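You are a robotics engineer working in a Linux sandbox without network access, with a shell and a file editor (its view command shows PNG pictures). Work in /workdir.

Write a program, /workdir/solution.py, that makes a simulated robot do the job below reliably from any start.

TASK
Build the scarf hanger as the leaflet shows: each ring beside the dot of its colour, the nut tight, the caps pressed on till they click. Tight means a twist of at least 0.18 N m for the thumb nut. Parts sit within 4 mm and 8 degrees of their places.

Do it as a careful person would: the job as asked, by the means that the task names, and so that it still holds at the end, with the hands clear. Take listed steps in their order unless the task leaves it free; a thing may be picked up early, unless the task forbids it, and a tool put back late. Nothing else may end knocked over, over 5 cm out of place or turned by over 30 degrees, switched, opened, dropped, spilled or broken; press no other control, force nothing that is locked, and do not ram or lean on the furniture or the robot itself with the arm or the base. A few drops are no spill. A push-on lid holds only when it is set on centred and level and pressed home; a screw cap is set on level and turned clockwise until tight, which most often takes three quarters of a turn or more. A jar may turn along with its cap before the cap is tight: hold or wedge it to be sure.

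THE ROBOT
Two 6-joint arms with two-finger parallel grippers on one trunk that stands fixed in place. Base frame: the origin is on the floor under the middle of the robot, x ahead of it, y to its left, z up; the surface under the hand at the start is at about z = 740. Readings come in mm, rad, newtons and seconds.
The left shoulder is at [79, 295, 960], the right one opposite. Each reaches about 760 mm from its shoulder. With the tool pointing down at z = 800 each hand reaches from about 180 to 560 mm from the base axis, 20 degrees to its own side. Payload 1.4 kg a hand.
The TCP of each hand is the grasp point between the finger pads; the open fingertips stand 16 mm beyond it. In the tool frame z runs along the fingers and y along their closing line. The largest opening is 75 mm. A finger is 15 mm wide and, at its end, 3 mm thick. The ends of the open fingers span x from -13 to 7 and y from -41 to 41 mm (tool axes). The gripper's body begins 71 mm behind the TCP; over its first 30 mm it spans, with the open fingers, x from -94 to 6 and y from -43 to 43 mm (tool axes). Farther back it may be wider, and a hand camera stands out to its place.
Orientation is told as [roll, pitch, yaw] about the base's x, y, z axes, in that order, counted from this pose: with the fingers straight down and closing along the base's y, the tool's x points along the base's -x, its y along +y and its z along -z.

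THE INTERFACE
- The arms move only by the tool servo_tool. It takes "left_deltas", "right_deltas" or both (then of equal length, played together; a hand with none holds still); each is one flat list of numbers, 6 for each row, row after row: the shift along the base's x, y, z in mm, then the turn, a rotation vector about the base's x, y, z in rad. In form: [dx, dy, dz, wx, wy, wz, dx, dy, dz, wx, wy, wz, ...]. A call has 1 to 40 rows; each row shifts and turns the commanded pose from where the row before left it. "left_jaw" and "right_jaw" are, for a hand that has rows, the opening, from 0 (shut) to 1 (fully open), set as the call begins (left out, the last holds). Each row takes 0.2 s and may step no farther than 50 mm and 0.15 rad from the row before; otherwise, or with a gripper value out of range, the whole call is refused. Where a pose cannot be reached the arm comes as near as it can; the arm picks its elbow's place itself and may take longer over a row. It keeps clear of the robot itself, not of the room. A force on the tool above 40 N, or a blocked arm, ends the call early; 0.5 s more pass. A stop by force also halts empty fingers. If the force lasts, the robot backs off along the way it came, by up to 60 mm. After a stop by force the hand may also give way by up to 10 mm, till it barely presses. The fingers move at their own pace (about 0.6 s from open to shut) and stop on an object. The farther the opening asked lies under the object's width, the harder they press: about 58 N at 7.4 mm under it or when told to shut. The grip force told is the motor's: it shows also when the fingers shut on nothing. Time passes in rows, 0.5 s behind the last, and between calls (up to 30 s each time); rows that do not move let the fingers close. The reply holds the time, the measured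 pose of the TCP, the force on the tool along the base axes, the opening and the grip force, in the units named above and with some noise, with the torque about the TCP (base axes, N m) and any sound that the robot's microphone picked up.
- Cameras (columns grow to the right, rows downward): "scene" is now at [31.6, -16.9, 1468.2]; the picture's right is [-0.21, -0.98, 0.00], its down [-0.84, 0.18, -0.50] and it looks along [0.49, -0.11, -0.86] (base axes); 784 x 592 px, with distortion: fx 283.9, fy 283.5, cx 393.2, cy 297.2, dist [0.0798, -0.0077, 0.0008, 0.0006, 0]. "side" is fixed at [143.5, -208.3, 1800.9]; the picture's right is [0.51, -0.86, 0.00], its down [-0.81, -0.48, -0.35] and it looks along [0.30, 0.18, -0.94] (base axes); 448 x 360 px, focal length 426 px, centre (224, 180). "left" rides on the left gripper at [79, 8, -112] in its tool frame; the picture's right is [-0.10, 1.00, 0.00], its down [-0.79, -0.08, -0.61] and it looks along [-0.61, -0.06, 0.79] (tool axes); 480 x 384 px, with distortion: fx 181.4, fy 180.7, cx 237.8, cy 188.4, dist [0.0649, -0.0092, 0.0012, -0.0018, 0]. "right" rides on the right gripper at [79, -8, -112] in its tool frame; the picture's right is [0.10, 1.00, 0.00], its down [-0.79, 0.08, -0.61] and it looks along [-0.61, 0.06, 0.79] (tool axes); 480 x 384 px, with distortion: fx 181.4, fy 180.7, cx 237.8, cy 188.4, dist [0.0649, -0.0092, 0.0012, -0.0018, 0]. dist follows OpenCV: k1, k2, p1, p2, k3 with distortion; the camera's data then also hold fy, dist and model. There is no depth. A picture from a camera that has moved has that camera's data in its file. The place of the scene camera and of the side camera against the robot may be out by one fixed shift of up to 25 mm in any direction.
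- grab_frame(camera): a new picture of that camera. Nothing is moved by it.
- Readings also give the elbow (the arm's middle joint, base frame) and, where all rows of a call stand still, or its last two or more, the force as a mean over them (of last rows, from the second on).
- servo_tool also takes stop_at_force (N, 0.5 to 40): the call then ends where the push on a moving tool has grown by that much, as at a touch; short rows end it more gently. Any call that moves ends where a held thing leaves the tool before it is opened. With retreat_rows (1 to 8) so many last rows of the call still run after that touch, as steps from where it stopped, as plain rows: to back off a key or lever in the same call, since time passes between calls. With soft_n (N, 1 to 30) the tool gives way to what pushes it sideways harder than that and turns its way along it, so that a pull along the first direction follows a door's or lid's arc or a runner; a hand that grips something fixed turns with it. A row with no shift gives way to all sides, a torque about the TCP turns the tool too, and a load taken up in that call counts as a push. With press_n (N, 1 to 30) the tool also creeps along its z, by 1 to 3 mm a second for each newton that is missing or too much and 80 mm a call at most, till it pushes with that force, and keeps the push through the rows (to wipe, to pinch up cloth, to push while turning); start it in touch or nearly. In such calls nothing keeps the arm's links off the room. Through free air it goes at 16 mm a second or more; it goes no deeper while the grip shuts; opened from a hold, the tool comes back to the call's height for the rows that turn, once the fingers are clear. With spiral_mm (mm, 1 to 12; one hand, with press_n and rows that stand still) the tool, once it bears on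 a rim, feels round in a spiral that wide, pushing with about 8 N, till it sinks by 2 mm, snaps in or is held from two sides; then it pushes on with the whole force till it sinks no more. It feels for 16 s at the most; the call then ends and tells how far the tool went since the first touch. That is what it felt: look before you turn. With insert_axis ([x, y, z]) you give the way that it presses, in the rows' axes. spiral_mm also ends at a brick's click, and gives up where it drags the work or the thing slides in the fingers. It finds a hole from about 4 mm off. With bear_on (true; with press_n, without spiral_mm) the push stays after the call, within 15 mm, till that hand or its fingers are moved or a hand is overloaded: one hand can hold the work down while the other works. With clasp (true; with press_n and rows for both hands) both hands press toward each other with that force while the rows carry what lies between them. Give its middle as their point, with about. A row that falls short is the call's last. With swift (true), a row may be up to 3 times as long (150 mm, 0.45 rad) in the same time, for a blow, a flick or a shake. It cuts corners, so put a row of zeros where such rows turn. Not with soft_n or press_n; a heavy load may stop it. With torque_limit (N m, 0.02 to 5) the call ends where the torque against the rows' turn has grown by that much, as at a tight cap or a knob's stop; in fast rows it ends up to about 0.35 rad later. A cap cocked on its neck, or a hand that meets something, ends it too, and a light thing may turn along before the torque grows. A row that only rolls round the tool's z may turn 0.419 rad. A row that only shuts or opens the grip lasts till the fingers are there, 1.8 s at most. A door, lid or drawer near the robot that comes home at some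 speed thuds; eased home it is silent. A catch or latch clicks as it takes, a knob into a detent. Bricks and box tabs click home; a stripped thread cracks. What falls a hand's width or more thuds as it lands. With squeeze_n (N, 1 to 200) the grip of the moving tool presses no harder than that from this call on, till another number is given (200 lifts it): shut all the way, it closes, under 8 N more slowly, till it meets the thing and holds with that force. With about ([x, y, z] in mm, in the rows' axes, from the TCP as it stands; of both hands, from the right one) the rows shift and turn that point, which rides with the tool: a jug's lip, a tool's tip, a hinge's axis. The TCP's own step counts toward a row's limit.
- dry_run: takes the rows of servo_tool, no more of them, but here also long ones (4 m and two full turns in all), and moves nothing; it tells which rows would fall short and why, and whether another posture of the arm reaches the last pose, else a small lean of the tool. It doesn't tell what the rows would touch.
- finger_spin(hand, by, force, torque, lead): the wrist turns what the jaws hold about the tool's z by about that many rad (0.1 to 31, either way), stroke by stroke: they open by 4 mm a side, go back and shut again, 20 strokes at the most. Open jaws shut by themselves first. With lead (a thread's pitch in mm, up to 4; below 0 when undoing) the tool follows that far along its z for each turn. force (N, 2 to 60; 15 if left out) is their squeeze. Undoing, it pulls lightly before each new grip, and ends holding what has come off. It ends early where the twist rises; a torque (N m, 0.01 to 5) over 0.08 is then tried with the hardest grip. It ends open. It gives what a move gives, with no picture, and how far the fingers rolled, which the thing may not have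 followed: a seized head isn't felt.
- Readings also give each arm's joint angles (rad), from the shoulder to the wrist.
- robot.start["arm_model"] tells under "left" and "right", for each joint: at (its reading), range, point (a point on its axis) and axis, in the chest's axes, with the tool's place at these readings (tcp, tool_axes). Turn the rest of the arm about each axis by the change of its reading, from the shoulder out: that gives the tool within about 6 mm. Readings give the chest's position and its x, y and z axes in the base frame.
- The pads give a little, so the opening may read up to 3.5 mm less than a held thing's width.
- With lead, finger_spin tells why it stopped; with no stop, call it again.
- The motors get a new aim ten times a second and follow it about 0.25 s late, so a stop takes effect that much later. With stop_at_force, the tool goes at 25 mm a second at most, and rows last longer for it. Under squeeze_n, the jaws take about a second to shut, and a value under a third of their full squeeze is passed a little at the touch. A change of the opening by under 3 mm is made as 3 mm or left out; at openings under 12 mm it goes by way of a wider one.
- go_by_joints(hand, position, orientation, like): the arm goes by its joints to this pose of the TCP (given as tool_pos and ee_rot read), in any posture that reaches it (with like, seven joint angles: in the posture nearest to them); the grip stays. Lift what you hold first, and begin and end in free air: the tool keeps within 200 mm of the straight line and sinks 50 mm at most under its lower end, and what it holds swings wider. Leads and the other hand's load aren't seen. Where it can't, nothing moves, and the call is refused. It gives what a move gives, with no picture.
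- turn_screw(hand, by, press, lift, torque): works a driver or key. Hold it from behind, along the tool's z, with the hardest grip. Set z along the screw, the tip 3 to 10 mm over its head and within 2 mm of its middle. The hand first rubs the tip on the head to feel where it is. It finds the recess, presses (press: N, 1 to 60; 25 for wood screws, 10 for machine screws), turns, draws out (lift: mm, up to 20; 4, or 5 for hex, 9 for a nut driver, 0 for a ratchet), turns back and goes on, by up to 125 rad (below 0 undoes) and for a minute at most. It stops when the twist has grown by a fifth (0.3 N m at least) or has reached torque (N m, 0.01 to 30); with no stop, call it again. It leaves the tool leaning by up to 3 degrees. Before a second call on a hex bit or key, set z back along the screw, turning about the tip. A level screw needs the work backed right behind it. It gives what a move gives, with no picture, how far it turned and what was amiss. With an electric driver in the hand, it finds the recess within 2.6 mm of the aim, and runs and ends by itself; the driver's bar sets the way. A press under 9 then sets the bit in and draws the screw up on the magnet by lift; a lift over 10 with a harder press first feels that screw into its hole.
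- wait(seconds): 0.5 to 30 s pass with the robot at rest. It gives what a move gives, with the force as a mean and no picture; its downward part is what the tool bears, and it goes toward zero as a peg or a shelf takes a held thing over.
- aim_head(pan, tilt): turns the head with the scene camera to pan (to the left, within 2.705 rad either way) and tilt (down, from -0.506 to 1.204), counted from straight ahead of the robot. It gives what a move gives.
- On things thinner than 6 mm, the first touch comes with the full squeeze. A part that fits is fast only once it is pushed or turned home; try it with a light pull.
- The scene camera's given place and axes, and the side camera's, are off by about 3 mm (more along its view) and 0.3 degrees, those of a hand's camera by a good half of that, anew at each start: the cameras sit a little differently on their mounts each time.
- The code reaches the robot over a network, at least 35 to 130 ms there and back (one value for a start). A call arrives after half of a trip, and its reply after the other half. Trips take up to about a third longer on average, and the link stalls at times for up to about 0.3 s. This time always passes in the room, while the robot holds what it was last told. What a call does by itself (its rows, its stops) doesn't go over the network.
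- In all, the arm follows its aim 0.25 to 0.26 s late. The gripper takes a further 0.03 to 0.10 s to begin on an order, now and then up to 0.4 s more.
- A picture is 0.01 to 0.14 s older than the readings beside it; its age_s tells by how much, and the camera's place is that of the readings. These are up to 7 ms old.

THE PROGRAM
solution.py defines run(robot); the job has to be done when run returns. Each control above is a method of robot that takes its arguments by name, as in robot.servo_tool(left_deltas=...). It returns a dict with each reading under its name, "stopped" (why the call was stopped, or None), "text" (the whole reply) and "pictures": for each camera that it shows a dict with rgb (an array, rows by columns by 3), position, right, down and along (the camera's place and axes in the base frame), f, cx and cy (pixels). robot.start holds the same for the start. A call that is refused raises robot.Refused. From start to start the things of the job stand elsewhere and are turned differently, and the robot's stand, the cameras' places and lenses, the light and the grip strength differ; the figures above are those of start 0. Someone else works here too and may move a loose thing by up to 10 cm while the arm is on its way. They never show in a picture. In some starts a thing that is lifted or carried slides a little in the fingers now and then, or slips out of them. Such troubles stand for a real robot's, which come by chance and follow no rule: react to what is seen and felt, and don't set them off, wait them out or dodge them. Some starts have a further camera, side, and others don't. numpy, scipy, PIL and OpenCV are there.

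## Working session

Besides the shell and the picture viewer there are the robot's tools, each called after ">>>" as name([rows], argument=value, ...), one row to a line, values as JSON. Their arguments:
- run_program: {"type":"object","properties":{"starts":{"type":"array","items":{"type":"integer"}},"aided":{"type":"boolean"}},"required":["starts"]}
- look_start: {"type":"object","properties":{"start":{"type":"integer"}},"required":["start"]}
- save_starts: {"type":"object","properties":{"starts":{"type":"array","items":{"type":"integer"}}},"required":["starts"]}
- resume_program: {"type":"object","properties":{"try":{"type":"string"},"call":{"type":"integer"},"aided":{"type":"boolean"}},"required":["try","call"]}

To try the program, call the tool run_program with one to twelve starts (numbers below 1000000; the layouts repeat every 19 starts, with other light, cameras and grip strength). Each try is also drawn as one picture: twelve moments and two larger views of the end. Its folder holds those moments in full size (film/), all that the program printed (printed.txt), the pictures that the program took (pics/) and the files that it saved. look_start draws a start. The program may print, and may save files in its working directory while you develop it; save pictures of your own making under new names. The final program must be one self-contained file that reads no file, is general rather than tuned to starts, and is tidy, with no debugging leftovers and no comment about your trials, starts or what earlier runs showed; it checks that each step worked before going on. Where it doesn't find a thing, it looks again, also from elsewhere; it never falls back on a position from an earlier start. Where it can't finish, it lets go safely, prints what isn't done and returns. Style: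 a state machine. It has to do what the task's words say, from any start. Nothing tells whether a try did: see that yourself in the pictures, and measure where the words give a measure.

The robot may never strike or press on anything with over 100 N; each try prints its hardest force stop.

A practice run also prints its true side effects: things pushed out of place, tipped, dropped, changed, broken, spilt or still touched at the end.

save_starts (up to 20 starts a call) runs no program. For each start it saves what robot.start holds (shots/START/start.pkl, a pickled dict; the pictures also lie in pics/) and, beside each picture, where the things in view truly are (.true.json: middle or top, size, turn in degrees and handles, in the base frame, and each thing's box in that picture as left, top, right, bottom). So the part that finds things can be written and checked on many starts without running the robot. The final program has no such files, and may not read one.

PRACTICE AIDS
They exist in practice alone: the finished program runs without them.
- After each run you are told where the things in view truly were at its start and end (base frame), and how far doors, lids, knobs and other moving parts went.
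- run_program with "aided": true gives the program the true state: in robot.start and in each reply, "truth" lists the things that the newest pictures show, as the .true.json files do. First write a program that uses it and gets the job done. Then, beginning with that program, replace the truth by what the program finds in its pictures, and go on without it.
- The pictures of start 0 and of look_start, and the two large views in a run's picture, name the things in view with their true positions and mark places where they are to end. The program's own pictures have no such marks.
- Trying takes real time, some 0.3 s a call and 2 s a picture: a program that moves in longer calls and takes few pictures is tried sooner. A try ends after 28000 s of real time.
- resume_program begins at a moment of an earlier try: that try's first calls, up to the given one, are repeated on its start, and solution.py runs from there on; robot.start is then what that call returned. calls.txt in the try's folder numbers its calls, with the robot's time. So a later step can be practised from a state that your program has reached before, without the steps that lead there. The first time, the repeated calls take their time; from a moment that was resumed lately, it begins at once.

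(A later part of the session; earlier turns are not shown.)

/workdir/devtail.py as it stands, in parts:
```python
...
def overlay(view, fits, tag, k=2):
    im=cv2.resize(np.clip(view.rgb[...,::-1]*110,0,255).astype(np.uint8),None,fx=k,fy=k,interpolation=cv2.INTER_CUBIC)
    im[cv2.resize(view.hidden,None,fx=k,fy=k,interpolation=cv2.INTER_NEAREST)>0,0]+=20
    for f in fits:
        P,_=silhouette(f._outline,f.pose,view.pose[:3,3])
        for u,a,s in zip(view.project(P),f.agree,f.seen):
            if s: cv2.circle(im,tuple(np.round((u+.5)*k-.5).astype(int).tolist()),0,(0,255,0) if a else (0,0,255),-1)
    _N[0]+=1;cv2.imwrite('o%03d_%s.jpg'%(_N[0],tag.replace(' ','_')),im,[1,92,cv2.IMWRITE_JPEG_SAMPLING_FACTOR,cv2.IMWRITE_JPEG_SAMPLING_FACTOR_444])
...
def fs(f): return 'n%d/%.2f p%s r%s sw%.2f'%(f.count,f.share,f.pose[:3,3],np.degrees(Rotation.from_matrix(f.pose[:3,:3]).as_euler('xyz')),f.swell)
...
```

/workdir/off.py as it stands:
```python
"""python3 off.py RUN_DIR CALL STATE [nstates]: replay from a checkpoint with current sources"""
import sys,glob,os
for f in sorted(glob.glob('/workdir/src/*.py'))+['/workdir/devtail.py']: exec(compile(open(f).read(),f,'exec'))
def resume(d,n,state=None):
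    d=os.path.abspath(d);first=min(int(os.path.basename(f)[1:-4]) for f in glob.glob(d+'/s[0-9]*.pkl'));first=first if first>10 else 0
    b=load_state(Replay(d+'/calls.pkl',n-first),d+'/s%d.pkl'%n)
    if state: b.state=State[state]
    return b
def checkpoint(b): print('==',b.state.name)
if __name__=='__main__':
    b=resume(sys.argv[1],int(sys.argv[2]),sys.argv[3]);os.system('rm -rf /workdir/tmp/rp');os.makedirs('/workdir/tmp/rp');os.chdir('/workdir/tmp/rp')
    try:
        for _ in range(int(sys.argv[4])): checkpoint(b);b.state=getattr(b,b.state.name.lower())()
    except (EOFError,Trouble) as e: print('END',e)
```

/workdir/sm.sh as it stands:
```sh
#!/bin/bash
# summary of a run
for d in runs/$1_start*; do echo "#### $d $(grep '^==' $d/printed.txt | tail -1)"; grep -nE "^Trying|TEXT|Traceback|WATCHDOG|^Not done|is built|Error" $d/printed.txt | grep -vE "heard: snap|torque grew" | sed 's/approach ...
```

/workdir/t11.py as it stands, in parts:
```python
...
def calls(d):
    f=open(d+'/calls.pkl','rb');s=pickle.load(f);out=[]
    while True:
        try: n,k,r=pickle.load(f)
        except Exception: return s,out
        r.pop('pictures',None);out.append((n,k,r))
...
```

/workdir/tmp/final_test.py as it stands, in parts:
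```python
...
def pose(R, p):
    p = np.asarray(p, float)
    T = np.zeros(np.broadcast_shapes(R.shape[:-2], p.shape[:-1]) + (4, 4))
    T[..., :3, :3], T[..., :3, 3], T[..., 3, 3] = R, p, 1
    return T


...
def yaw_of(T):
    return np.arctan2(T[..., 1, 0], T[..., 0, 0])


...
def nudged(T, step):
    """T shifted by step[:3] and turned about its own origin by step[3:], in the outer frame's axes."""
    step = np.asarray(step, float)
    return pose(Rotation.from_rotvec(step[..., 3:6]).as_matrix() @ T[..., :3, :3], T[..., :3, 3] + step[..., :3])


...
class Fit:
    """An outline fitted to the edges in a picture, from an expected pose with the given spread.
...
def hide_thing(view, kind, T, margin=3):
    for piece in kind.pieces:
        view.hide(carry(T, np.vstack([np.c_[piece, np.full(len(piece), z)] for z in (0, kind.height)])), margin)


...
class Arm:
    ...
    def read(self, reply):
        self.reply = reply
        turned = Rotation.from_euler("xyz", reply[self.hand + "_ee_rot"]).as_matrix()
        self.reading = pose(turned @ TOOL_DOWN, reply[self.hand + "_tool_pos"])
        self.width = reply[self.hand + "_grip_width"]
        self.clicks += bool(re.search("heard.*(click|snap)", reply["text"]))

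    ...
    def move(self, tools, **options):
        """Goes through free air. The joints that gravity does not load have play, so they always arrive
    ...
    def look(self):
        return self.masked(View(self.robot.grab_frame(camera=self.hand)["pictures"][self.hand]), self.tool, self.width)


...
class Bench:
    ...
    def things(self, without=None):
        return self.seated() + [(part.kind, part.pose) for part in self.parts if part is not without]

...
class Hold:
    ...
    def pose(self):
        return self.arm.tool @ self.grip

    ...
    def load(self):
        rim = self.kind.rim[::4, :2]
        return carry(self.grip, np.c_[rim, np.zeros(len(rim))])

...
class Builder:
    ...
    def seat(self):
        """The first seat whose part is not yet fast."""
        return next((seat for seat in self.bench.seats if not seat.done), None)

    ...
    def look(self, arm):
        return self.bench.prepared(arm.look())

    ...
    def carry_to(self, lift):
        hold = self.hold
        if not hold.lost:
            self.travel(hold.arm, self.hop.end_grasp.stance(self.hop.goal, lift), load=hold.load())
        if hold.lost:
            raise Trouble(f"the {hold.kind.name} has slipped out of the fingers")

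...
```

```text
truly, at the start (base frame, mm): hanger bar middle [300.0, 2.0, 755.0], turned -90.0 degrees; hanger ring middle [409.0, -441.0, 746.0], turned -98.0 degrees; hanger ring middle [514.0, -327.0, 746.0], turned -66.0 degrees; hanger ring middle [307.0, -310.0, 746.0], turned 8.0 degrees; hanger ring middle [241.0, -430.0, 746.0], turned -9.0 degrees; hanger ring middle [401.0, -306.0, 746.0], turned 173.0 degrees; hanger hook middle [483.0, 387.0, 746.0], turned -67.0 degrees; clamp disc middle [485.0, 269.0, 744.0], turned -32.0 degrees; thumb nut middle [410.0, 89.0, 746.0], turned 44.0 degrees; ring cap middle [310.0, 300.0, 747.0], turned -158.0 degrees; ring cap middle [250.0, 280.0, 747.0], turned -122.0 degrees; ring cap middle [262.0, 357.0, 747.0], turned 88.0 degrees; ring cap middle [370.0, 230.0, 747.0], turned -27.0 degrees; ring cap middle [349.0, 353.0, 747.0], turned 45.0 degrees; lip balm middle [190.0, -625.0, 772.0], turned -90.0 degrees; leaflet middle [528.0, 2.0, 888.0], turned -90.0 degrees
truly, at the end (base frame, mm): hanger bar middle [343.0, -31.0, 756.0], turned -95.0 degrees; hanger ring middle [301.0, 129.0, 746.0], turned -94.0 degrees; hanger ring middle [294.0, 52.0, 746.0], turned -95.0 degrees; hanger ring middle [287.0, -26.0, 746.0], turned -94.0 degrees; hanger ring middle [279.0, -103.0, 746.0], turned -95.0 degrees; hanger ring middle [272.0, -181.0, 746.0], turned -96.0 degrees; hanger hook middle [403.0, -37.0, 746.0], turned -95.0 degrees; clamp disc middle [360.0, -33.0, 756.0], turned -34.0 degrees; thumb nut middle [361.0, -33.0, 766.0], turned 14.0 degrees; ring cap middle [304.0, -184.0, 758.0], turned -156.0 degrees; ring cap middle [318.0, -29.0, 758.0], turned -109.0 degrees; ring cap middle [311.0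, -107.0, 758.0], turned 53.0 degrees; ring cap middle [325.0, 49.0, 758.0], turned -27.0 degrees; ring cap middle [332.0, 126.0, 758.0], turned 45.0 degrees; lip balm middle [190.0, -625.0, 772.0], turned -90.0 degrees; red tape gun middle [124.0, 584.0, 769.0], turned 10.0 degrees
-183.49 -289.29  752.68] r[ -0.29  -0.09 -89.88] sw0.10 [ 0.29 -0.03  0.  ] 15.20
slid [ 0.21 -0.07 -0.03] [ 0.    0.46 -0.  ]
sight [ 0.08 -0.55  1.5 ] [-0.21 -0.09 -0.  ]
SUNK 0 6.60 [ 0.08 -0.55] 2.84 [0. 0.]
DEPTH 6.60 [ 0.08 -0.55] 2.84
  press 16.09 6.63 5.70
  TEXT 753 heard: snap
  press 14.90 11.53 9.60
== 756 SURVEY 1437s real 1186
survey n139/0.95 p[332.69 -22.01 739.34] r[  0.09  -0.03 -94.8 ] sw-0.08 []
== 758 PLAN 1444s real 1191
== 758 FINISH 1444s real 1191
The hanger is built.
---------------------------------------------------------------------------------------------------------------------------------------------------------------------------------------------------------------------------------------------------------------------------------------------------------------------------------------------------------------------------------------------------------------------------------------------------------------------------------------------------------------------------------------------------------------------------------------------------------------------------------------------------------------------------------------------------------------------------------------------------------------------------------------------------------------------------------------------------------------------------------------------------------------------------------------------------------------------------------------------------------------------------------------------------------------------------------------------------------------------------------------------------------------------------------------------------------------------------------------------------------------------------------------------------------------------------------------------------------------------------------------------------------------------------------------------------------------------------------------------------------------------------------------------------------------------------------------------------------------------------------------------------------------------------------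-----------------------------------------------------------------------------------------------------------------------------------------------------------------------------------------------------------------------------------------------------------------------------------------------------------------------------------------------------------------------------------------------

start 120: the program ran to its end; ended at 2058 s after 1017 calls; force stops 0; side effects: none; picture: runs/033_start120/film.png
truly, at the start (base frame, mm): hanger bar middle [542.0, -105.0, 755.0], turned -90.0 degrees; hanger ring middle [621.0, -582.0, 746.0], turned -96.0 degrees; hanger ring middle [718.0, -442.0, 746.0], turned 103.0 degrees; hanger ring middle [478.0, -392.0, 746.0], turned -78.0 degrees; hanger ring middle [572.0, -480.0, 746.0], turned 179.0 degrees; hanger ring middle [594.0, -365.0, 746.0], turned -107.0 degrees; hanger hook middle [604.0, 340.0, 746.0], turned 143.0 degrees; clamp disc middle [446.0, 234.0, 744.0], turned 39.0 degrees; thumb nut middle [611.0, 174.0, 746.0], turned 134.0 degrees; ring cap middle [461.0, 70.0, 747.0], turned 106.0 degrees; ring cap middle [622.0, 77.0, 747.0], turned 49.0 degrees; ring cap middle [437.0, 132.0, 747.0], turned -70.0 degrees; ring cap middle [534.0, 234.0, 747.0], turned 33.0 degrees; ring cap middle [505.0, 325.0, 747.0], turned -58.0 degrees; red tape gun middle [324.0, 484.0, 769.0], turned 10.0 degrees; brown carton right wall middle [290.0, 710.0, 744.0], turned to 2.0 degrees (shut 90.0, open 0.0)
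truly, at the end (base frame, mm): hanger bar middle [511.0, -166.0, 756.0], turned -89.0 degrees; hanger ring middle [452.0, -11.0, 746.0], turned -89.0 degrees; hanger ring middle [453.0, -89.0, 746.0], turned -89.0 degrees; hanger ring middle [454.0, -167.0, 746.0], turned -90.0 degrees; hanger ring middle [454.0, -245.0, 746.0], turned -89.0 degrees; hanger ring middle [455.0, -323.0, 746.0], turned -90.0 degrees; hanger hook middle [571.0, -165.0, 746.0], turned -89.0 degrees; clamp disc middle [529.0, -166.0, 756.0], turned -1.0 degrees; thumb nut middle [529.0, -166.0, 766.0], turned 98.0 degrees; ring cap middle [486.0, -166.0, 758.0], turned 101.0 degrees; ring cap middle [487.0, -322.0, 758.0], turned 43.0 degrees; ring cap middle [484.0, -10.0, 758.0], turned -77.0 degrees; ring cap middle [485.0, -88.0, 758.0], turned 28.0 degrees; ring cap middle [486.0, -244.0, 758.0], turned -63.0 degrees; red tape gun middle [324.0, 484.0, 769.0], turned 10.0 degrees; perfume roller middle [230.0, -725.0, 774.0], turned -90.0 degrees
truly, parts that move: brown carton right wall turns from 90 (shut) to 0 (open) degrees: 2 at the start, 2 to 2 on the way, 2 at the end; brown carton right bottom flap turns from 90 (shut) to 0 (open) degrees: -0 at the start, -0 to -0 on the way, -0 at the end
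0.    0.71 -0.  ]
sight [-0.87  0.06  2.93] [ 0.42  0.17 -0.  ]
SUNK 0 5.17 [-0.87  0.06] 1.68 [0. 0.]
DEPTH 5.17 [-0.87  0.06] 1.68
  press 15.46 2.88 7.80
  press 15.16 4.55 12.50
  press 14.96 6.68 17.30
  press 14.66 8.23 22.00
  press 14.26 10.02 26.60
  TEXT 1012 heard: snap
  press 13.06 11.42 30.40
== 1015 SURVEY 2052s real 1592
survey n103/0.89 p[ 523.46 -166.3   739.57] r[  0.12   0.01 -89.28] sw-0.05 []
== 1017 PLAN 2058s real 1596
== 1017 FINISH 2058s real 1596
The hanger is built.
-----------------------------------------------------------------------------------------------------------------------------------------------------------------------------------------------------------------------------------------------------------------------------------------------------------------------------------------------------------------------------------------------------------------------------------------------------------------------------------------------------------------------------------------------------------------------------------------------------------------------------------------------------------------------------------------------------------------------------------------------------------------------------------------------------------------------------------------------------------------------------------------------------------------------------------------------------------------------------------------------------------------------------------------------------------------------------------------------------------------------------------------------------------------------------------------------------------------------------------------------------------------------------------------------------------------------------------------------------------------------------------------------------------------------------------------------------------------------------------------------------------------------------------------------------------------------------------------------------------------------------------------------------------------------------------------------------------------------------------------------------------------------------------------------------------------------------------------------------------------------------------------------------------------------------------------------------------------------------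---------------------------------------------------------------------------------------------------

start 122: the program ran to its end; ended at 1750 s after 995 calls; force stops 0; side effects: none; picture: runs/033_start122/film.png
truly, at the start (base frame, mm): hanger bar middle [449.0, 6.0, 755.0], turned 94.0 degrees; hanger ring middle [525.0, -459.0, 746.0], turned -126.0 degrees; hanger ring middle [620.0, -332.0, 746.0], turned -174.0 degrees; hanger ring middle [398.0, -277.0, 746.0], turned -94.0 degrees; hanger ring middle [400.0, -434.0, 746.0], turned -149.0 degrees; hanger ring middle [507.0, -290.0, 746.0], turned -80.0 degrees; hanger hook middle [570.0, 365.0, 746.0], turned 129.0 degrees; clamp disc middle [539.0, -9.0, 744.0], turned 20.0 degrees; thumb nut middle [483.0, 251.0, 746.0], turned -88.0 degrees; ring cap middle [443.0, 236.0, 747.0], turned -10.0 degrees; ring cap middle [332.0, 219.0, 747.0], turned 14.0 degrees; ring cap middle [359.0, 366.0, 747.0], turned -162.0 degrees; ring cap middle [480.0, 336.0, 747.0], turned -101.0 degrees; ring cap middle [447.0, 415.0, 747.0], turned -175.0 degrees; lip balm middle [290.0, -625.0, 772.0], turned -90.0 degrees; rolled undercap middle [210.0, -625.0, 775.0], turned -90.0 degrees
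truly, at the end (base frame, mm): hanger bar middle [428.0, -3.0, 756.0], turned 85.0 degrees; hanger ring middle [469.0, -163.0, 746.0], turned 85.0 degrees; hanger ring middle [477.0, -86.0, 746.0], turned 84.0 degrees; hanger ring middle [484.0, -7.0, 746.0], turned 85.0 degrees; hanger ring middle [492.0, 71.0, 746.0], turned 87.0 degrees; hanger ring middle [499.0, 147.0, 746.0], turned 85.0 degrees; hanger hook middle [368.0, 3.0, 746.0], turned 85.0 degrees; clamp disc middle [411.0, -1.0, 756.0], turned -14.0 degrees; thumb nut middle [411.0, -1.0, 766.0], turned -124.0 degrees; ring cap middle [446.0, -83.0, 758.0], turned -9.0 degrees; ring cap middle [439.0, -161.0, 758.0], turned 12.0 degrees; ring cap middle [454.0, -5.0, 758.0], turned -160.0 degrees; ring cap middle [468.0, 150.0, 758.0], turned -100.0 degrees; ring cap middle [461.0, 72.0, 758.0], turned -175.0 degrees; red tape gun middle [224.0, 584.0, 769.0], turned 10.0 degrees; rolled undercap middle [210.0, -625.0, 775.0], turned -90.0 degrees
1  -0.01] [-0.    1.16 -0.01]
sight [-0.04 -0.14  4.28] [ 1.01  0.18 -0.  ]
SUNK 0 3.82 [-0.04 -0.14] 0.50 [0. 0.]
DEPTH 3.82 [-0.04 -0.14] 0.50
  press 14.71 2.21 6.00
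  press 14.32 5.20 10.60
  press 14.01 6.56 15.30
  press 13.71 7.85 20.00
  press 13.51 9.13 24.80
  TEXT 990 heard: snap
  press 12.11 10.99 28.40
== 993 SURVEY 1742s real 1432
survey n124/0.95 p[424.42  -6.44 738.83] r[-0.24 -0.18 84.36] sw0.01 []
== 995 PLAN 1750s real 1436
== 995 FINISH 1750s real 1436
The hanger is built.
--------------------------------------------------------------------------------------------------------------------------------------------------------------------------------------------------------------------------------------------------------------------------------------------------------------------------------------------------------------------------------------------------------------------------------------------------------------------------------------------------------------------------------------------------------------------------------------------------------------------------------------------------------------------------------------------------------------------------------------------------------------------------------------------------------------------------------------------------------------------------------------------------------------------------------------------------------------------------------------------------------------------------------------------------------------------------------------------------------------------------------------------------------------------------------------------------------------------------------------------------------------------------------------------------------------------------------------------------------------------------------------------------------------------------------------------------------------------------------------------------------------------------------------------------------------------------------------------------------------------------------------------------------------------------------------------------------------------------------------------------------------------------------------------------------------------------------------------------------------------------------------------------------------------------------------------------------------------------------------------------------------------------------------------------------------------------------

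start 124: the program ran to its end; ended at 1571 s after 837 calls; force stops 0; side effects: none; picture: runs/033_start124/film.png
truly, at the start (base frame, mm): hanger bar middle [334.0, -24.0, 755.0], turned -81.0 degrees; hanger ring middle [511.0, -405.0, 746.0], turned -94.0 degrees; hanger ring middle [568.0, -303.0, 746.0], turned 114.0 degrees; hanger ring middle [342.0, -285.0, 746.0], turned -88.0 degrees; hanger ring middle [339.0, -429.0, 746.0], turned -15.0 degrees; hanger ring middle [455.0, -314.0, 746.0], turned -87.0 degrees; hanger hook middle [573.0, 327.0, 746.0], turned 125.0 degrees; clamp disc middle [470.0, 417.0, 744.0], turned -49.0 degrees; thumb nut middle [536.0, 237.0, 746.0], turned 165.0 degrees; ring cap middle [339.0, 266.0, 747.0], turned -72.0 degrees; ring cap middle [355.0, 221.0, 747.0], turned 98.0 degrees; ring cap middle [321.0, 308.0, 747.0], turned -54.0 degrees; ring cap middle [409.0, 384.0, 747.0], turned -38.0 degrees; ring cap middle [466.0, 353.0, 747.0], turned -103.0 degrees; lip balm middle [240.0, -625.0, 772.0], turned -90.0 degrees; perfume roller middle [80.0, -625.0, 774.0], turned -90.0 degrees
truly, at the end (base frame, mm): hanger bar middle [335.0, -92.0, 756.0], turned -91.0 degrees; hanger ring middle [280.0, 66.0, 746.0], turned -93.0 degrees; hanger ring middle [280.0, -13.0, 746.0], turned -90.0 degrees; hanger ring middle [278.0, -90.0, 746.0], turned -92.0 degrees; hanger ring middle [277.0, -168.0, 746.0], turned -92.0 degrees; hanger ring middle [276.0, -246.0, 746.0], turned -92.0 degrees; hanger hook middle [394.0, -93.0, 746.0], turned -90.0 degrees; clamp disc middle [352.0, -93.0, 756.0], turned -53.0 degrees; thumb nut middle [352.0, -92.0, 766.0], turned 89.0 degrees; ring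 cap middle [309.0, -92.0, 758.0], turned -65.0 degrees; ring cap middle [307.0, -248.0, 758.0], turned 103.0 degrees; ring cap middle [311.0, 64.0, 758.0], turned -49.0 degrees; ring cap middle [310.0, -14.0, 758.0], turned -32.0 degrees; ring cap middle [308.0, -170.0, 758.0], turned -96.0 degrees; red tape gun middle [174.0, 584.0, 769.0], turned 10.0 degrees; lip balm middle [240.0, -625.0, 772.0], turned -90.0 degrees
753.58] r[ 0.56  0.49 29.98] sw0.18 [-0.21 -0.15  0.  ] 15.80
slid [ 0.29 -0.03 -0.01] [0.  0.8 0. ]
sight [-0.72 -0.18  2.12] [ 0.52  0.54 -0.  ]
SUNK 0 5.98 [-0.72 -0.18] 0.39 [0. 0.]
DEPTH 5.98 [-0.72 -0.18] 0.39
  press 14.19 6.05 5.70
  press 13.89 9.74 10.40
  TEXT 832 heard: snap
  press 12.66 13.82 14.20
== 835 SURVEY 1565s real 1280
survey n124/0.84 p[339.32 -98.34 740.1 ] r[ -0.03   0.05 -90.57] sw-0.12 []
== 837 PLAN 1571s real 1284
== 837 FINISH 1571s real 1284
The hanger is built.
----------------------------------------------------------------------------------------------------------------------------------------------------------------------------------------------------------------------------------------------------------------------------------------------------------------------------------------------------------------------------------------------------------------------------------------------------------------------------------------------------------------------------------------------------------------------------------------------------------------------------------------------------------------------------------------------------------------------------------------------------------------------------------------------------------------------------------------------------------------------------------------------------------------------------------------------------------------------------------------------------------------------------------------------------------------------------------------------------------------------------------------------------------------------------------------------------------------------------------------------------------------------------------------------------------------------------------------------------------------------------------------------------------------------------------------------------------------------------------------------------------------------------------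----------------------------------------------------------------------------------------------------------------------------------------------------------------------------------------------------------------------------------------------------------------------------------------------------------------------------------------------------------------------------------------------------------------------------------------------------------------------------------------------------------------------------------------------

start 143: the program ran to its end; ended at 1709 s after 936 calls; force stops 0; side effects: none; picture: runs/033_start143/film.png
truly, at the start (base frame, mm): hanger bar middle [334.0, -24.0, 755.0], turned -81.0 degrees; hanger ring middle [511.0, -405.0, 746.0], turned -94.0 degrees; hanger ring middle [568.0, -303.0, 746.0], turned 113.0 degrees; hanger ring middle [341.0, -286.0, 746.0], turned -88.0 degrees; hanger ring middle [338.0, -429.0, 746.0], turned -15.0 degrees; hanger ring middle [455.0, -314.0, 746.0], turned -87.0 degrees; hanger hook middle [573.0, 327.0, 746.0], turned 125.0 degrees; clamp disc middle [470.0, 417.0, 744.0], turned -49.0 degrees; thumb nut middle [536.0, 237.0, 746.0], turned 165.0 degrees; ring cap middle [339.0, 266.0, 747.0], turned -72.0 degrees; ring cap middle [355.0, 221.0, 747.0], turned 98.0 degrees; ring cap middle [321.0, 308.0, 747.0], turned -54.0 degrees; ring cap middle [409.0, 384.0, 747.0], turned -38.0 degrees; ring cap middle [466.0, 353.0, 747.0], turned -103.0 degrees; lip balm middle [240.0, -625.0, 772.0], turned -90.0 degrees; leaflet middle [509.0, -11.0, 888.0], turned -83.0 degrees
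truly, at the end (base frame, mm): hanger bar middle [335.0, -94.0, 756.0], turned -91.0 degrees; hanger ring middle [281.0, 65.0, 746.0], turned -95.0 degrees; hanger ring middle [280.0, -13.0, 746.0], turned -95.0 degrees; hanger ring middle [278.0, -91.0, 746.0], turned -95.0 degrees; hanger ring middle [277.0, -169.0, 746.0], turned -95.0 degrees; hanger ring middle [275.0, -248.0, 746.0], turned -92.0 degrees; hanger hook middle [395.0, -95.0, 746.0], turned -91.0 degrees; clamp disc middle [352.0, -94.0, 756.0], turned -56.0 degrees; thumb nut middle [352.0, -95.0, 766.0], turned 78.0 degrees; ring cap middle [310.0, -94.0, 758.0], turned -66.0 degrees; ring cap middle [307.0, -250.0, 758.0], turned 104.0 degrees; ring cap middle [312.0, 62.0, 758.0], turned -46.0 degrees; ring cap middle [311.0, -16.0, 758.0], turned -32.0 degrees; ring cap middle [308.0, -172.0, 758.0], turned -97.0 degrees; red tape gun middle [174.0, 584.0, 769.0], turned 10.0 degrees; lip balm middle [240.0, -625.0, 772.0], turned -90.0 degrees
53.78] r[ 0.48  0.94 30.03] sw0.13 [-0.1  -0.13  0.  ] 15.60
slid [ 0.44 -0.15 -0.  ] [ 0.    0.76 -0.  ]
sight [-0.   -0.3   2.34] [ 0.37  0.93 -0.  ]
SUNK 0 5.76 [-0.  -0.3] 1.25 [0. 0.]
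DEPTH 5.76 [-0.  -0.3] 1.25
  press 16.07 4.71 4.70
  press 15.68 9.66 9.30
  TEXT 931 heard: snap
  press 14.67 13.10 13.30
== 934 SURVEY 1703s real 1390
survey n135/0.92 p[324.89 -99.83 739.48] r[  0.07   0.04 -91.12] sw-0.04 []
== 936 PLAN 1709s real 1393
== 936 FINISH 1709s real 1393
The hanger is built.
--------------------------------------------------------------------------------------------------------------------------------------------------------------------------------------------------------------------------------------------------------------------------------------------------------------------------------------------------------------------------------------------------------------------------------------------------------------------------------------------------------------------------------------------------------------------------------------------------------------------------------------------------------------------------------------------------------------------------------------------------------------------------------------------------------------------------------------------------------------------------------------------------------------------------------------------------------------------------------------------------------------------------------------------------------------------------------------------------------------------------------------------------------------------------------------------------------------------------------------------------------------------------------------------------------------------------------------------------------------------------------------------------------------------------------------------------------------------------------------------------------------------------------------------------------------------------------------------------------------------------------------------------------------------------------------------------------------------------------------------------------------------------------------------------------------------------------------------------------------------------------------------------------------------------------------------------------------------------------------------------------------------------------------------------------------------------------
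```

```bash
cd /workdir; ./sm.sh 033 8 140; grep -nE "^==|HOP|slide|site|Trying|survey|stroke" runs/033_start117/printed.txt | cut -c1-170 | head -120
```

```text
#### runs/033_start106 == 797 FINISH 1466s real 1177
645:The hanger is built.
#### runs/033_start107 == 922 FINISH 1768s real 1361
665:The hanger is built.
#### runs/033_start110 == 909 FINISH 1774s real 1414
200:Trying to put the part on its pin: the thumb nut has slid in the fingers.
248:Trying to turn the nut tight: the fingers did not close on the nut.
681:The hanger is built.
#### runs/033_start112 == 921 FINISH 1717s real 1382
707:The hanger is built.
#### runs/033_start113 == 988 FINISH 1849s real 1485
804:The hanger is built.
#### runs/033_start114 == 991 FINISH 1810s real 1465
124:Trying to put the part on its pin: the clamp disc has slid in the fingers.
857:The hanger is built.
#### runs/033_start117 == 536 FINISH 1042s real 1148
386:Trying to put the part on its pin: the bar is not where it was.
394:Trying to choose the next step: no hand can bring the green ring to its place.
400:Trying to choose the next step: no hand can bring the green ring to its place.
452:Not done: green ring, blue ring, purple ring, cap, cap, cap, cap, cap.
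#### runs/033_start118 == 758 FINISH 1444s real 1191
629:The hanger is built.
#### runs/033_start120 == 1017 FINISH 2058s real 1596
27:Trying to take a part: the green ring is not where it was.
412:Trying to put the part on its pin: the green ring has slid in the fingers.
775:The hanger is built.
#### runs/033_start122 == 995 FINISH 1750s real 1436
116:Trying to see that the part sits in its seat: the hook does not sit in its seat.
434:  TEXT 518 stopped in row 14 (right hand): the held thing left the tool; the commanded pose is now the measured one
436:Trying to set the part down on the table: the right arm was stopped: stopped in row 14 (right hand): the held thing left the tool; the c
845:The hanger is built.
#### runs/033_start124 == 837 FINISH 1571s real 1284
690:The hanger is built.
#### runs/033_start143 == 936 FINISH 1709s real 1393
36:Trying to take a part: the hook is not where it was.
768:The hanger is built.
1:== 0 EXPLORE 0s real 0
3:== 4 SURVEY 6s real 17
4:survey n199/0.69 p[506.05 -55.61 739.29] r[ -0.23  -0.39 113.14] sw-0.08 ['ho', 'cl', 'th', 'pi', 'or', 'gr', 'bl', 'pu', 'ca', 'ca', 'ca', 'ca', 'ca']
5:== 5 PLAN 6s real 23
6:== 5 CALIBRATE 6s real 23
14:== 22 PLAN 59s real 61
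15:== 22 CALIBRATE 59s real 61
23:== 39 PLAN 105s real 102
24:site 9.27 [-50.    0.    0.    0.    0.   -0.4]
25:== 39 SLIDE 105s real 130
28:slide [-52.05  -0.87   0.     0.     0.    -0.44]
29:slide [-8.1   3.22  0.    0.    0.   -0.05]
30:slide [-1.64  1.28  0.    0.    0.   -0.01]
31:== 57 SURVEY 146s real 151
32:survey n196/0.68 p[458.15 -56.69 738.33] r[-0.1  -0.07 90.18] sw-0.09 ['ho', 'cl', 'th', 'pi', 'or', 'gr', 'bl', 'pu', 'ca', 'ca', 'ca', 'ca', 'ca']
33:== 60 PLAN 156s real 156
34:HOP hook left [20.48 54.19  0.98  7.8 ] 0.00 [506.49 304.54] [373.85  -2.55] False 2.39
35:== 60 PICK 156s real 157
40:== 73 LAY 178s real 168
41:== 79 SURVEY 192s real 177
42:survey n201/0.70 p[458.22 -56.71 738.21] r[-0.13 -0.1  90.19] sw-0.10 ['ho', 'cl', 'th', 'pi', 'or', 'gr', 'bl', 'pu', 'ca', 'ca', 'ca', 'ca', 'ca']
43:== 81 PLAN 200s real 183
44:HOP hook right [11.8  46.    0.74  7.8 ] 8.00 [373.62   2.47] [439.62 -56.63] True 1.42
45:== 81 PICK 200s real 183
50:== 94 MOUNT 223s real 196
75:== 115 INSPECT 247s real 220
77:== 116 SURVEY 247s real 221
78:survey n182/0.67 p[457.99 -56.52 738.26] r[-0.13 -0.04 90.15] sw-0.07 ['cl', 'th', 'pi', 'or', 'gr', 'bl', 'pu', 'ca', 'ca', 'ca', 'ca', 'ca']
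79:== 119 PLAN 258s real 227
80:HOP clamp disc left [ 0.    0.   -0.31 36.  ] 24.00 [642.61 268.64] [393.3  145.23] False 2.55
81:== 119 PICK 258s real 228
86:== 134 LAY 282s real 240
87:== 140 SURVEY 296s real 248
88:survey n176/0.65 p[457.7  -56.66 738.79] r[-0.1   0.01 90.13] sw-0.06 ['cl', 'th', 'pi', 'or', 'gr', 'bl', 'pu', 'ca', 'ca', 'ca', 'ca', 'ca']
89:== 142 PLAN 303s real 252
90:HOP clamp disc left [ 0.    0.    0.94 36.  ] 0.00 [394.39 143.52] [439.42 -56.61] True 1.00
91:== 142 PICK 303s real 252
96:== 156 MOUNT 325s real 266
180:== 220 INSPECT 381s real 335
182:== 221 SURVEY 381s real 335
183:survey n194/0.73 p[454.91 -57.81 738.57] r[-0.32 -0.18 90.28] sw-0.10 ['th', 'pi', 'or', 'gr', 'bl', 'pu', 'ca', 'ca', 'ca', 'ca', 'ca']
184:== 224 PLAN 391s real 341
185:HOP thumb nut left [ 0.   0.   4.5 28. ] 0.00 [590.05 238.35] [436.52 -57.78] True 1.07
186:== 224 PICK 391s real 341
191:== 238 MOUNT 415s real 353
221:== 259 INSPECT 437s real 376
223:== 260 SURVEY 437s real 377
224:survey n177/0.66 p[453.94 -57.95 738.78] r[-0.26 -0.09 90.25] sw-0.08 ['pi', 'or', 'gr', 'bl', 'pu', 'ca', 'ca', 'ca', 'ca', 'ca']
225:== 263 PLAN 448s real 383
226:== 263 TIGHTEN 448s real 383
229:stroke [432.46 -58.82  23.33  -1.29  -0.  ] 0.04 0.00 [468.81 128.06   3.77  -1.56   0.7 ]
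231:stroke [432.04 -58.05  25.41  -1.28  -0.01] 0.04 0.00 [468.94 128.15   4.25  -1.56   0.7 ]
233:stroke [432.9  -56.71  25.72  -1.28  -0.01] 0.01 0.00 [469.25 128.05   4.54  -1.56   0.7 ]
235:stroke [432.91 -57.73  27.38  -1.29  -0.01] 0.04 0.00 [469.95 128.15   4.32  -1.56   0.7 ]
237:stroke [432.71 -59.23  25.03  -1.29  -0.01] 0.03 0.00 [470.05 128.15   4.52  -1.56   0.7 ]
239:stroke [432.4  -57.41  26.49  -1.29  -0.01] 0.04 0.00 [470.16 128.15   4.61  -1.56   0.7 ]
241:stroke [432.6  -56.7   26.05  -1.28  -0.01] 0.05 0.00 [470.26 128.05   5.01  -1.56   0.7 ]
243:stroke [432.9  -58.59  23.84  -1.29  -0.01] 0.00 0.00 [470.36 128.05   5.11  -1.56   0.7 ]
245:stroke [433.03 -59.44  27.07  -1.29  -0.01] 0.03 0.00 [470.49 128.05   5.19  -1.56   0.7 ]
247:stroke [432.63 -58.26  25.54  -1.29  -0.  ] 0.03 0.00 [470.59 128.05   5.19  -1.56   0.7 ]
250:stroke [433.27 -57.23  27.81   0.79  -0.01] -0.10 0.12 [470.69 128.15   5.19  -1.56   0.7 ]
261:stroke [427.08 -55.96  28.82   1.83  -0.  ] 0.44 0.41 [478.85 126.89   6.66  -1.56   0.71]
263:== 363 SURVEY 733s real 612
264:survey n177/0.66 p[441.3  -57.13 738.3 ] r[-0.23 -0.09 83.83] sw-0.09 ['pi', 'or', 'gr', 'bl', 'pu', 'ca', 'ca', 'ca', 'ca', 'ca']
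265:== 367 PLAN 752s real 622
266:site 1.34 [0. 0. 0. 0. 0. 0.]
267:HOP pink ring right [  0.  -43.5   2.2  57.8] 24.00 [ 610.13 -475.77] [ 501.01 -219.56] False 2.57
268:== 367 PICK 752s real 624
273:== 382 LAY 777s real 636
274:== 388 SURVEY 790s real 644
275:survey n186/0.69 p[441.13 -57.03 738.6 ] r[-0.18 -0.05 83.8 ] sw-0.09 ['pi', 'or', 'gr', 'bl', 'pu', 'ca', 'ca', 'ca', 'ca', 'ca']
276:== 390 PLAN 798s real 649
277:HOP pink ring right [-22.43 -30.55  -2.09   6.  ] 0.00 [ 468.13 -175.49] [ 448.42 -214.72] True 1.03
278:== 390 PICK 798s real 649
280:== 393 PLAN 813s real 657
281:HOP pink ring right [ 18.31 -61.81  -2.36   6.  ] 0.00 [ 559.53 -199.1 ] [ 448.42 -214.72] True 1.71
282:== 393 PICK 813s real 657
284:== 396 PLAN 831s real 666
285:HOP pink ring right [ 22.43 -30.55  -1.05   6.  ] 0.00 [ 501.14 -223.22] [ 448.42 -214.72] True 1.03
286:== 396 PICK 831s real 667
291:== 411 MOUNT 854s real 682
322:== 434 INSPECT 878s real 706
324:== 435 SURVEY 878s real 707
325:survey n173/0.73 p[441.28 -56.99 738.48] r[-0.18 -0.03 83.81] sw-0.09 ['or', 'gr', 'bl', 'pu', 'ca', 'ca', 'ca', 'ca', 'ca']
326:== 437 PLAN 885s real 711
327:HOP orange ring right [ 25.02 -36.8    1.83   6.  ] 40.00 [ 708.45 -352.82] [ 386.16 -448.75] False 3.55
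328:== 437 PICK 885s real 719
333:== 452 LAY 915s real 734
334:== 461 SURVEY 932s real 747
335:survey n160/0.68 p[441.11 -56.86 738.84] r[-0.15  0.06 83.76] sw-0.08 ['or', 'gr', 'bl', 'pu', 'ca', 'ca', 'ca', 'ca', 'ca']
336:== 463 PLAN 938s real 752
337:HOP orange ring right [-22.43 -30.55  -2.09   6.  ] 0.00 [ 388.5  -441.83] [ 456.9  -137.03] True 1.03
338:== 463 PICK 938s real 752
343:== 477 MOUNT 959s real 768
368:== 496 INSPECT 982s real 794
370:== 497 SURVEY 982s real 795
371:survey n149/0.72 p[441.22 -57.12 738.42] r[-0.13 -0.09 83.84] sw-0.09 ['gr', 'bl', 'pu', 'ca', 'ca', 'ca', 'ca', 'ca']
372:== 499 PLAN 990s real 801
373:HOP green ring right [-25.02 -36.8   -1.83   6.  ] 8.00 [ 450.47 -317.92] [465.27 -59.68] True 1.46
374:== 499 PICK 990s real 801
379:== 513 MOUNT 1011s real 812
386:Trying to put the part on its pin: the bar is not where it was.
387:== 517 RECOVER 1019s real 820
388:== 518 LAY 1021s real 822
389:== 525 SURVEY 1036s real 838
390:survey n131/0.70 p[ 421.63 -258.23  737.92] r[-0.2  -0.17 77.54] sw-0.05 ['gr', 'bl', 'pu', 'ca', 'ca', 'ca', 'ca', 'ca']
391:== 527 PLAN 1042s real 851
392:site 1.53 [0. 0. 0. 0. 0. 0.]
394:Trying to choose the next step: no hand can bring the green ring to its place.
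395:== 527 RECOVER 1042s real 879
396:== 527 SURVEY 1042s real 880
397:survey n144/0.73 p[ 421.06 -257.87  738.95] r[-0.14 -0.26 77.6 ] sw-0.08 ['gr', 'bl', 'pu', 'ca', 'ca', 'ca', 'ca', 'ca']
398:== 528 PLAN 1042s real 887
400:Trying to choose the next step: no hand can bring the green ring to its place.
401:== 528 RECOVER 1042s real 909
402:== 528 SURVEY 1042s real 909
403:survey n146/0.74 p[ 421.02 -257.84  739.04] r[-0.15 -0.25 77.6 ] sw-0.08 ['gr', 'bl', 'pu', 'ca', 'ca', 'ca', 'ca', 'ca']
404:== 529 PLAN 1042s real 917
406:Trying to choose the next step: no hand can bring the green ring to its place.
407:== 529 RECOVER 1042s real 942
```

View /workdir/runs/033_start117/film.png

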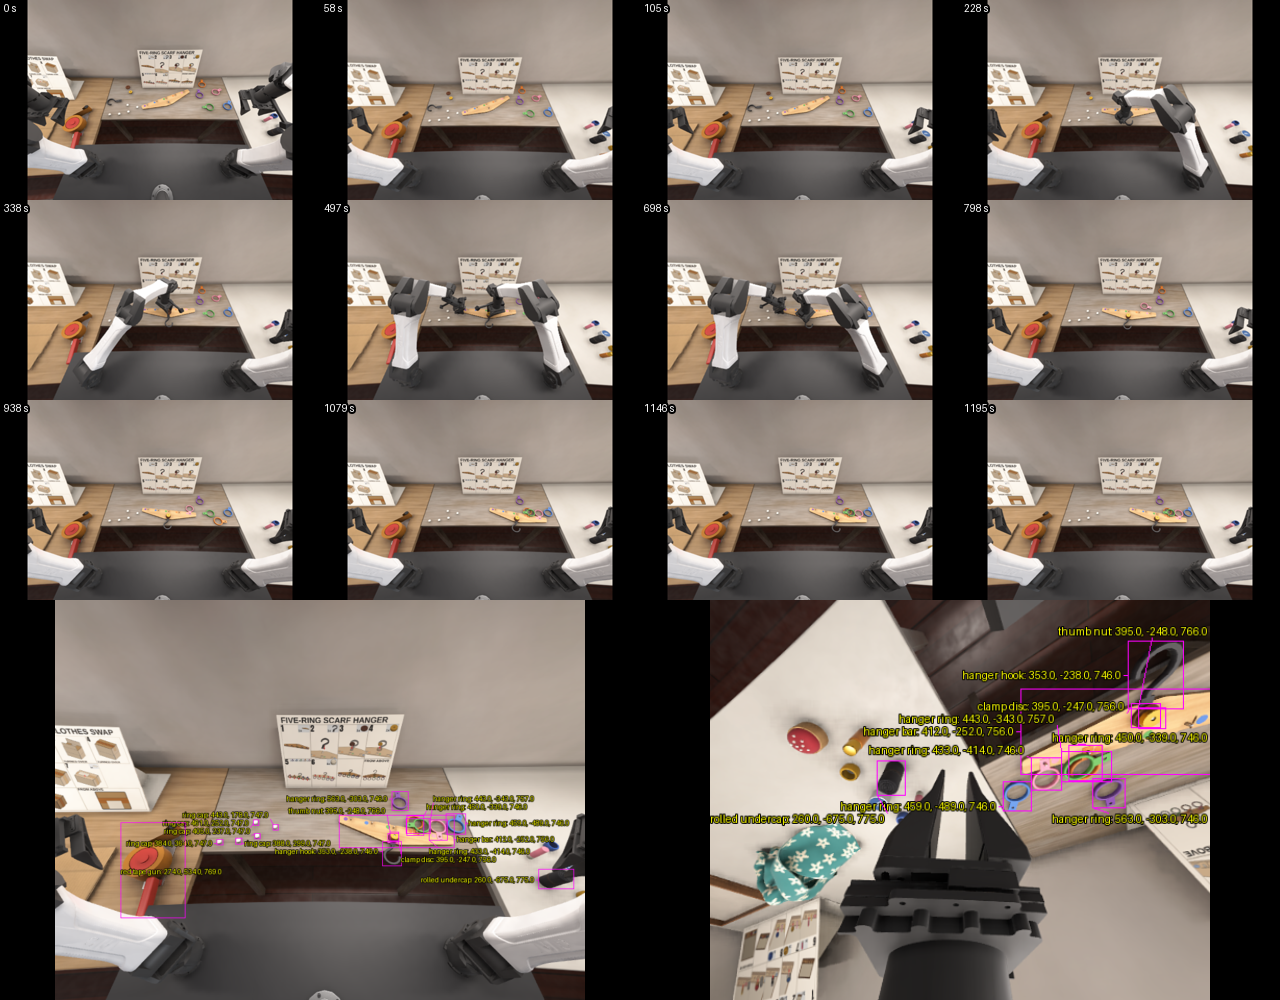

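```bash
cd /workdir; sed -n '372,392p' runs/033_start117/printed.txt | cut -c1-190; ls runs/033_start117/pics | tail -30 | tr '\n' ' '; cat > t64.py <<'E'
import pickle,sys,numpy as np
np.set_printoptions(precision=2,suppress=True,linewidth=200)
f=open(sys.argv[1]+'/calls.pkl','rb');pickle.load(f);a,b=int(sys.argv[2]),int(sys.argv[3]);h=sys.argv[4]
for n in range(1,b+1):
    nm,k,r=pickle.load(f)
    if n>=a:
        d=np.reshape(k.get(h+'_deltas',[]),(-1,6))
        print(n,nm,len(d),d.sum(0) if len(d) else k.keys(),r.get('time'),r.get(h+'_tool_pos'),r.get(h+'_ee_rot'),r.get(h+'_ft_force'),r.get(h+'_grip_width'),r.get('stopped'))
E
python3 t64.py runs/033_start117 511 526 right
```

```text
== 499 PLAN 990s real 801
HOP green ring right [-25.02 -36.8   -1.83   6.  ] 8.00 [ 450.47 -317.92] [465.27 -59.68] True 1.46
== 499 PICK 990s real 801
pick green ring n80/0.75 p[ 452.34 -322.97  738.95] r[-0.01 -0.02  2.84] sw-0.02 [ 1.88 -5.05 -1.05]
low [-0.75 -0.57] 2.61 0.48
shut 5.31 5.10
grip n60/0.68 p[262.18 495.84 740.48] r[-0.09 -0.03 98.03] sw-0.01 [ 0.41 -0.14  0.01] 5.10
== 513 MOUNT 1011s real 812
grip n72/0.82 p[497.85  93.2  764.24] r[-0.37 -0.65 97.87] sw-0.06 [ 0.06 -0.07  0.09] 5.10
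slid [-0.07 -0.07 -0.08] [-0.15 -0.32  0.18]
sight [-1.47  3.76 23.86] [ 0.58 -0.47 -6.77]
grip n55/0.62 p[510.85  33.43 761.19] r[ 0.53 -0.91 97.71] sw-0.11 [-0.46 -0.16  0.1 ] 5.10
slid [ 0.41 -0.19 -0.2 ] [-0.73  0.36  0.41]
EXC 
Trying to put the part on its pin: the bar is not where it was.
== 517 RECOVER 1019s real 820
== 518 LAY 1021s real 822
== 525 SURVEY 1036s real 838
survey n131/0.70 p[ 421.63 -258.23  737.92] r[-0.2  -0.17 77.54] sw-0.05 ['gr', 'bl', 'pu', 'ca', 'ca', 'ca', 'ca', 'ca']
== 527 PLAN 1042s real 851
site 1.53 [0. 0. 0. 0. 0. 0.]
544_scene.json 544_scene.png 546_right.json 546_right.png 557_right.json 557_right.png 560_right.json 560_right.png 562_right.json 562_right.png 573_scene.json 573_scene.png 574_scene.json 574_scene.png 575_scene.json 575_scene.png 576_scene.json 576_scene.png 577_scene.json 577_scene.png 578_scene.json 578_scene.png 579_scene.json 579_scene.png 580_scene.json 580_scene.png 581_scene.json 581_scene.png 582_scene.json 582_scene.png 511 servo_tool 4 [0. 0. 0. 0. 0. 0.] 1009.2 [416.5, -345.4, 758.1] [-0.119, -0.139, -1.744] [0.9, -0.2, 0.1] 5.1 None
512 grab_frame 0 dict_keys(['camera']) None None None None None None
513 servo_tool 4 [ 0.4 -0.1 29.8  0.   0.   0. ] 1010.7 [415.3, -345.4, 785.0] [-0.122, -0.14, -1.744] [-0.6, 0.0, -1.3] 5.1 None
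514 servo_tool 28 [ 77.3  254.2   -6.9    0.09   0.01   1.41] 1016.9 [494.4, -89.4, 784.7] [-0.068, -0.063, -0.328] [-0.4, 0.5, 0.9] 5.1 None
515 grab_frame 0 dict_keys(['camera']) None None None None None None
516 servo_tool 6 [ 7.2   1.7  -1.3   0.01  0.01  0.13] 1019.0 [502.0, -85.3, 782.2] [-0.066, -0.051, -0.199] [4.0, 2.6, 0.2] 5.1 None
517 grab_frame 0 dict_keys(['camera']) None None None None None None
518 servo_tool 4 [ 0.3  0.1 23.1  0.   0.   0. ] 1021.0 [497.8, -88.6, 800.0] [-0.082, -0.03, -0.201] [-0.5, 0.4, 0.4] 5.1 None
519 servo_tool 29 [ -84.   -255.4   -22.8    -0.11    0.     -1.54] 1027.4 [407.1, -339.6, 778.7] [-0.152, -0.122, -1.728] [-0.5, 0.2, -0.1] 4.5 None
520 servo_tool 9 [ -0.3   0.1 -21.8   0.    0.    0. ] 1029.8 [418.8, -342.7, 769.7] [-0.117, -0.126, -1.74] [-0.6, -0.6, 6.3] 4.5 None
521 servo_tool 3 [ 0.  0. -2.  0.  0.  0.] 1030.9 [418.9, -342.9, 769.7] [-0.117, -0.126, -1.74] [-1.2, -0.3, 6.9] 4.5 None
522 servo_tool 3 [ 0.2  0.  14.2  0.   0.   0. ] 1032.1 [417.9, -342.4, 769.7] [-0.121, -0.128, -1.74] [0.5, -0.2, -0.1] 4.5 None
523 servo_tool 2 [0.  0.  1.5 0.  0.  0. ] 1033.1 [417.2, -342.3, 770.2] [-0.122, -0.128, -1.74] [1.2, -0.4, -0.5] 4.5 None
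524 servo_tool 3 [0. 0. 0. 0. 0. 0.] 1034.4 [416.9, -342.5, 770.4] [-0.122, -0.128, -1.74] [1.1, -0.7, 0.1] 18.6 None
525 servo_tool 5 [ 0.5 -0.1 31.8  0.   0.   0. ] 1036.0 [417.0, -342.1, 800.2] [-0.126, -0.127, -1.74] [0.0, -0.3, 0.0] 18.6 None
526 servo_tool 28 [-194.1  -150.8   172.4     0.28   -0.09    1.15] 1042.2 [224.6, -494.7, 976.9] [0.065, 0.101, -0.585] [0.6, 1.4, 0.9] 18.6 None
```

```bash
cd /workdir; python3 - <<'E'
import cv2,numpy as np
d='runs/033_start117/pics/'
ims=[cv2.resize(cv2.imread(d+n+'_right.png'),None,fx=1.4,fy=1.4,interpolation=cv2.INTER_CUBIC) for n in('560','562')]
cv2.imwrite('tmp/a.png',np.hstack(ims))
E
ls runs/033_start117/*.jpg | tail -22 | tr '\n' ' '; ls runs/033_start117/film
```

```text
runs/033_start117/o211_grip.jpg runs/033_start117/o212_bar.jpg runs/033_start117/o213_bar.jpg runs/033_start117/o214_survey.jpg runs/033_start117/o215_bar.jpg runs/033_start117/o216_survey.jpg runs/033_start117/o217_bar.jpg runs/033_start117/o218_survey.jpg runs/033_start117/o219_bar.jpg runs/033_start117/o220_survey.jpg runs/033_start117/o221_bar.jpg runs/033_start117/o222_survey.jpg runs/033_start117/o223_bar.jpg runs/033_start117/o224_survey.jpg runs/033_start117/o225_bar.jpg runs/033_start117/o226_survey.jpg runs/033_start117/o227_bar.jpg runs/033_start117/o228_survey.jpg runs/033_start117/o229_bar.jpg runs/033_start117/o230_survey.jpg runs/033_start117/o231_bar.jpg runs/033_start117/o232_survey.jpg 00_0s.png
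01_58s.png
02_105s.png
03_228s.png
04_338s.png
05_497s.png
06_698s.png
07_798s.png
08_938s.png
09_1079s.png
10_1146s.png
11_1195s.png
```

View /workdir/tmp/a.png

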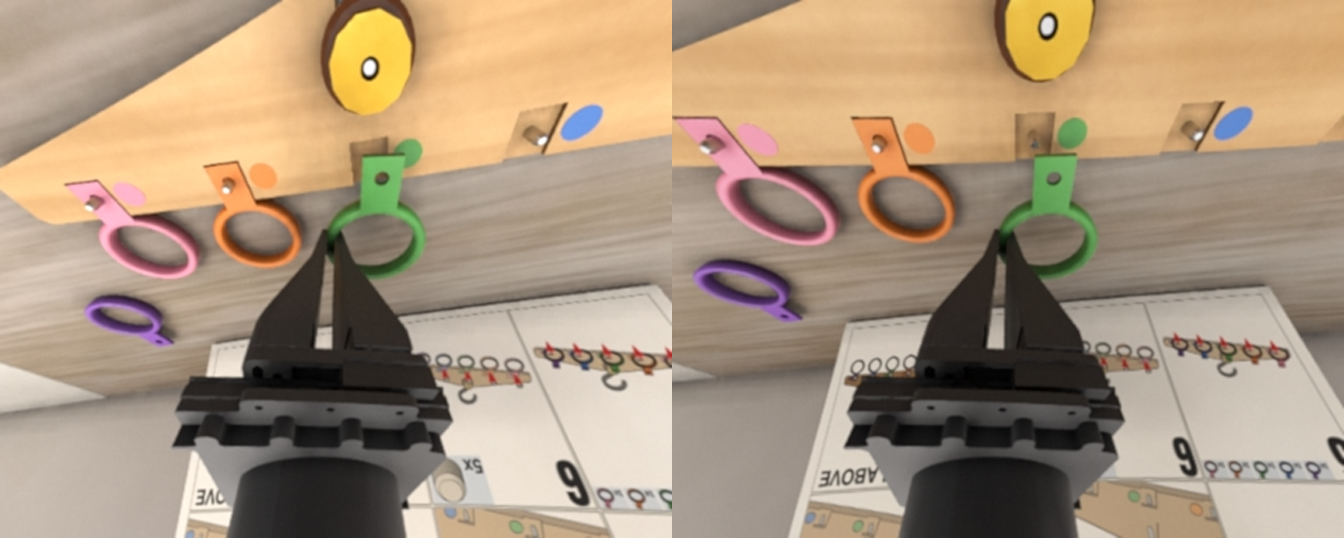

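```bash
cd /workdir; cat > t65.py <<'E'
exec(open('/workdir/off.py').read().split("if __name__")[0])
b=resume('runs/033_start117',513);os.chdir('tmp');bench=b.bench;arm=b.arms[1];bar=bench.bar.copy()
print(bar[:3,3],np.degrees(yaw_of(bar)))
b.carry_to(b.seat.lift+12)
for k in range(2):
    v=b.look(arm);print('stance',arm.stance,'cam',v.pose[:3,3])
    for kind,T in bench.things()+[(b.hold.kind,b.hold.pose)]: hide_thing(v,kind,T,2)
    fits=[]
    rng=np.random.default_rng(0)
    for i in range(60):
        T=nudged(bar,rng.normal(size=6)*[10,10,8,.06,.06,.04])
        fits.append(Fit(v,bench.bar_outline,T,np.array([15,15,15,.1,.1,.1]),(10,6,4,3,2,1.5,1.5)))
    fits.sort(key=lambda f:-f.count)
    for f in fits[:3]: print(fs(f))
    overlay(v,fits[:1],'z%d'%k)
    if k==0: arm.move([arm.tool])
E
python3 t65.py
```

```text
[440.37 -56.99 740.  ] 83.83898885658462
stance [500.51 -87.03  28.99  -0.36   0.14] cam [408.09 -61.15 885.74]
n113/0.90 p[444.88 -55.45 741.22] r[ 1.8   0.23 84.2 ] sw0.06
n112/0.89 p[444.86 -55.45 741.26] r[ 1.9   0.23 84.2 ] sw0.06
n112/0.89 p[444.86 -55.45 741.25] r[ 1.89  0.23 84.2 ] sw0.06
stance [507.29 -82.83  25.88  -0.23   0.13] cam [412.99 -68.28 883.09]
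n114/0.85 p[436.97 -58.96 733.7 ] r[ 3.94  1.63 84.22] sw0.05
n114/0.85 p[436.97 -58.95 733.72] r[ 3.97  1.63 84.22] sw0.05
n114/0.85 p[436.97 -58.96 733.71] r[ 3.96  1.63 84.22] sw0.05
```

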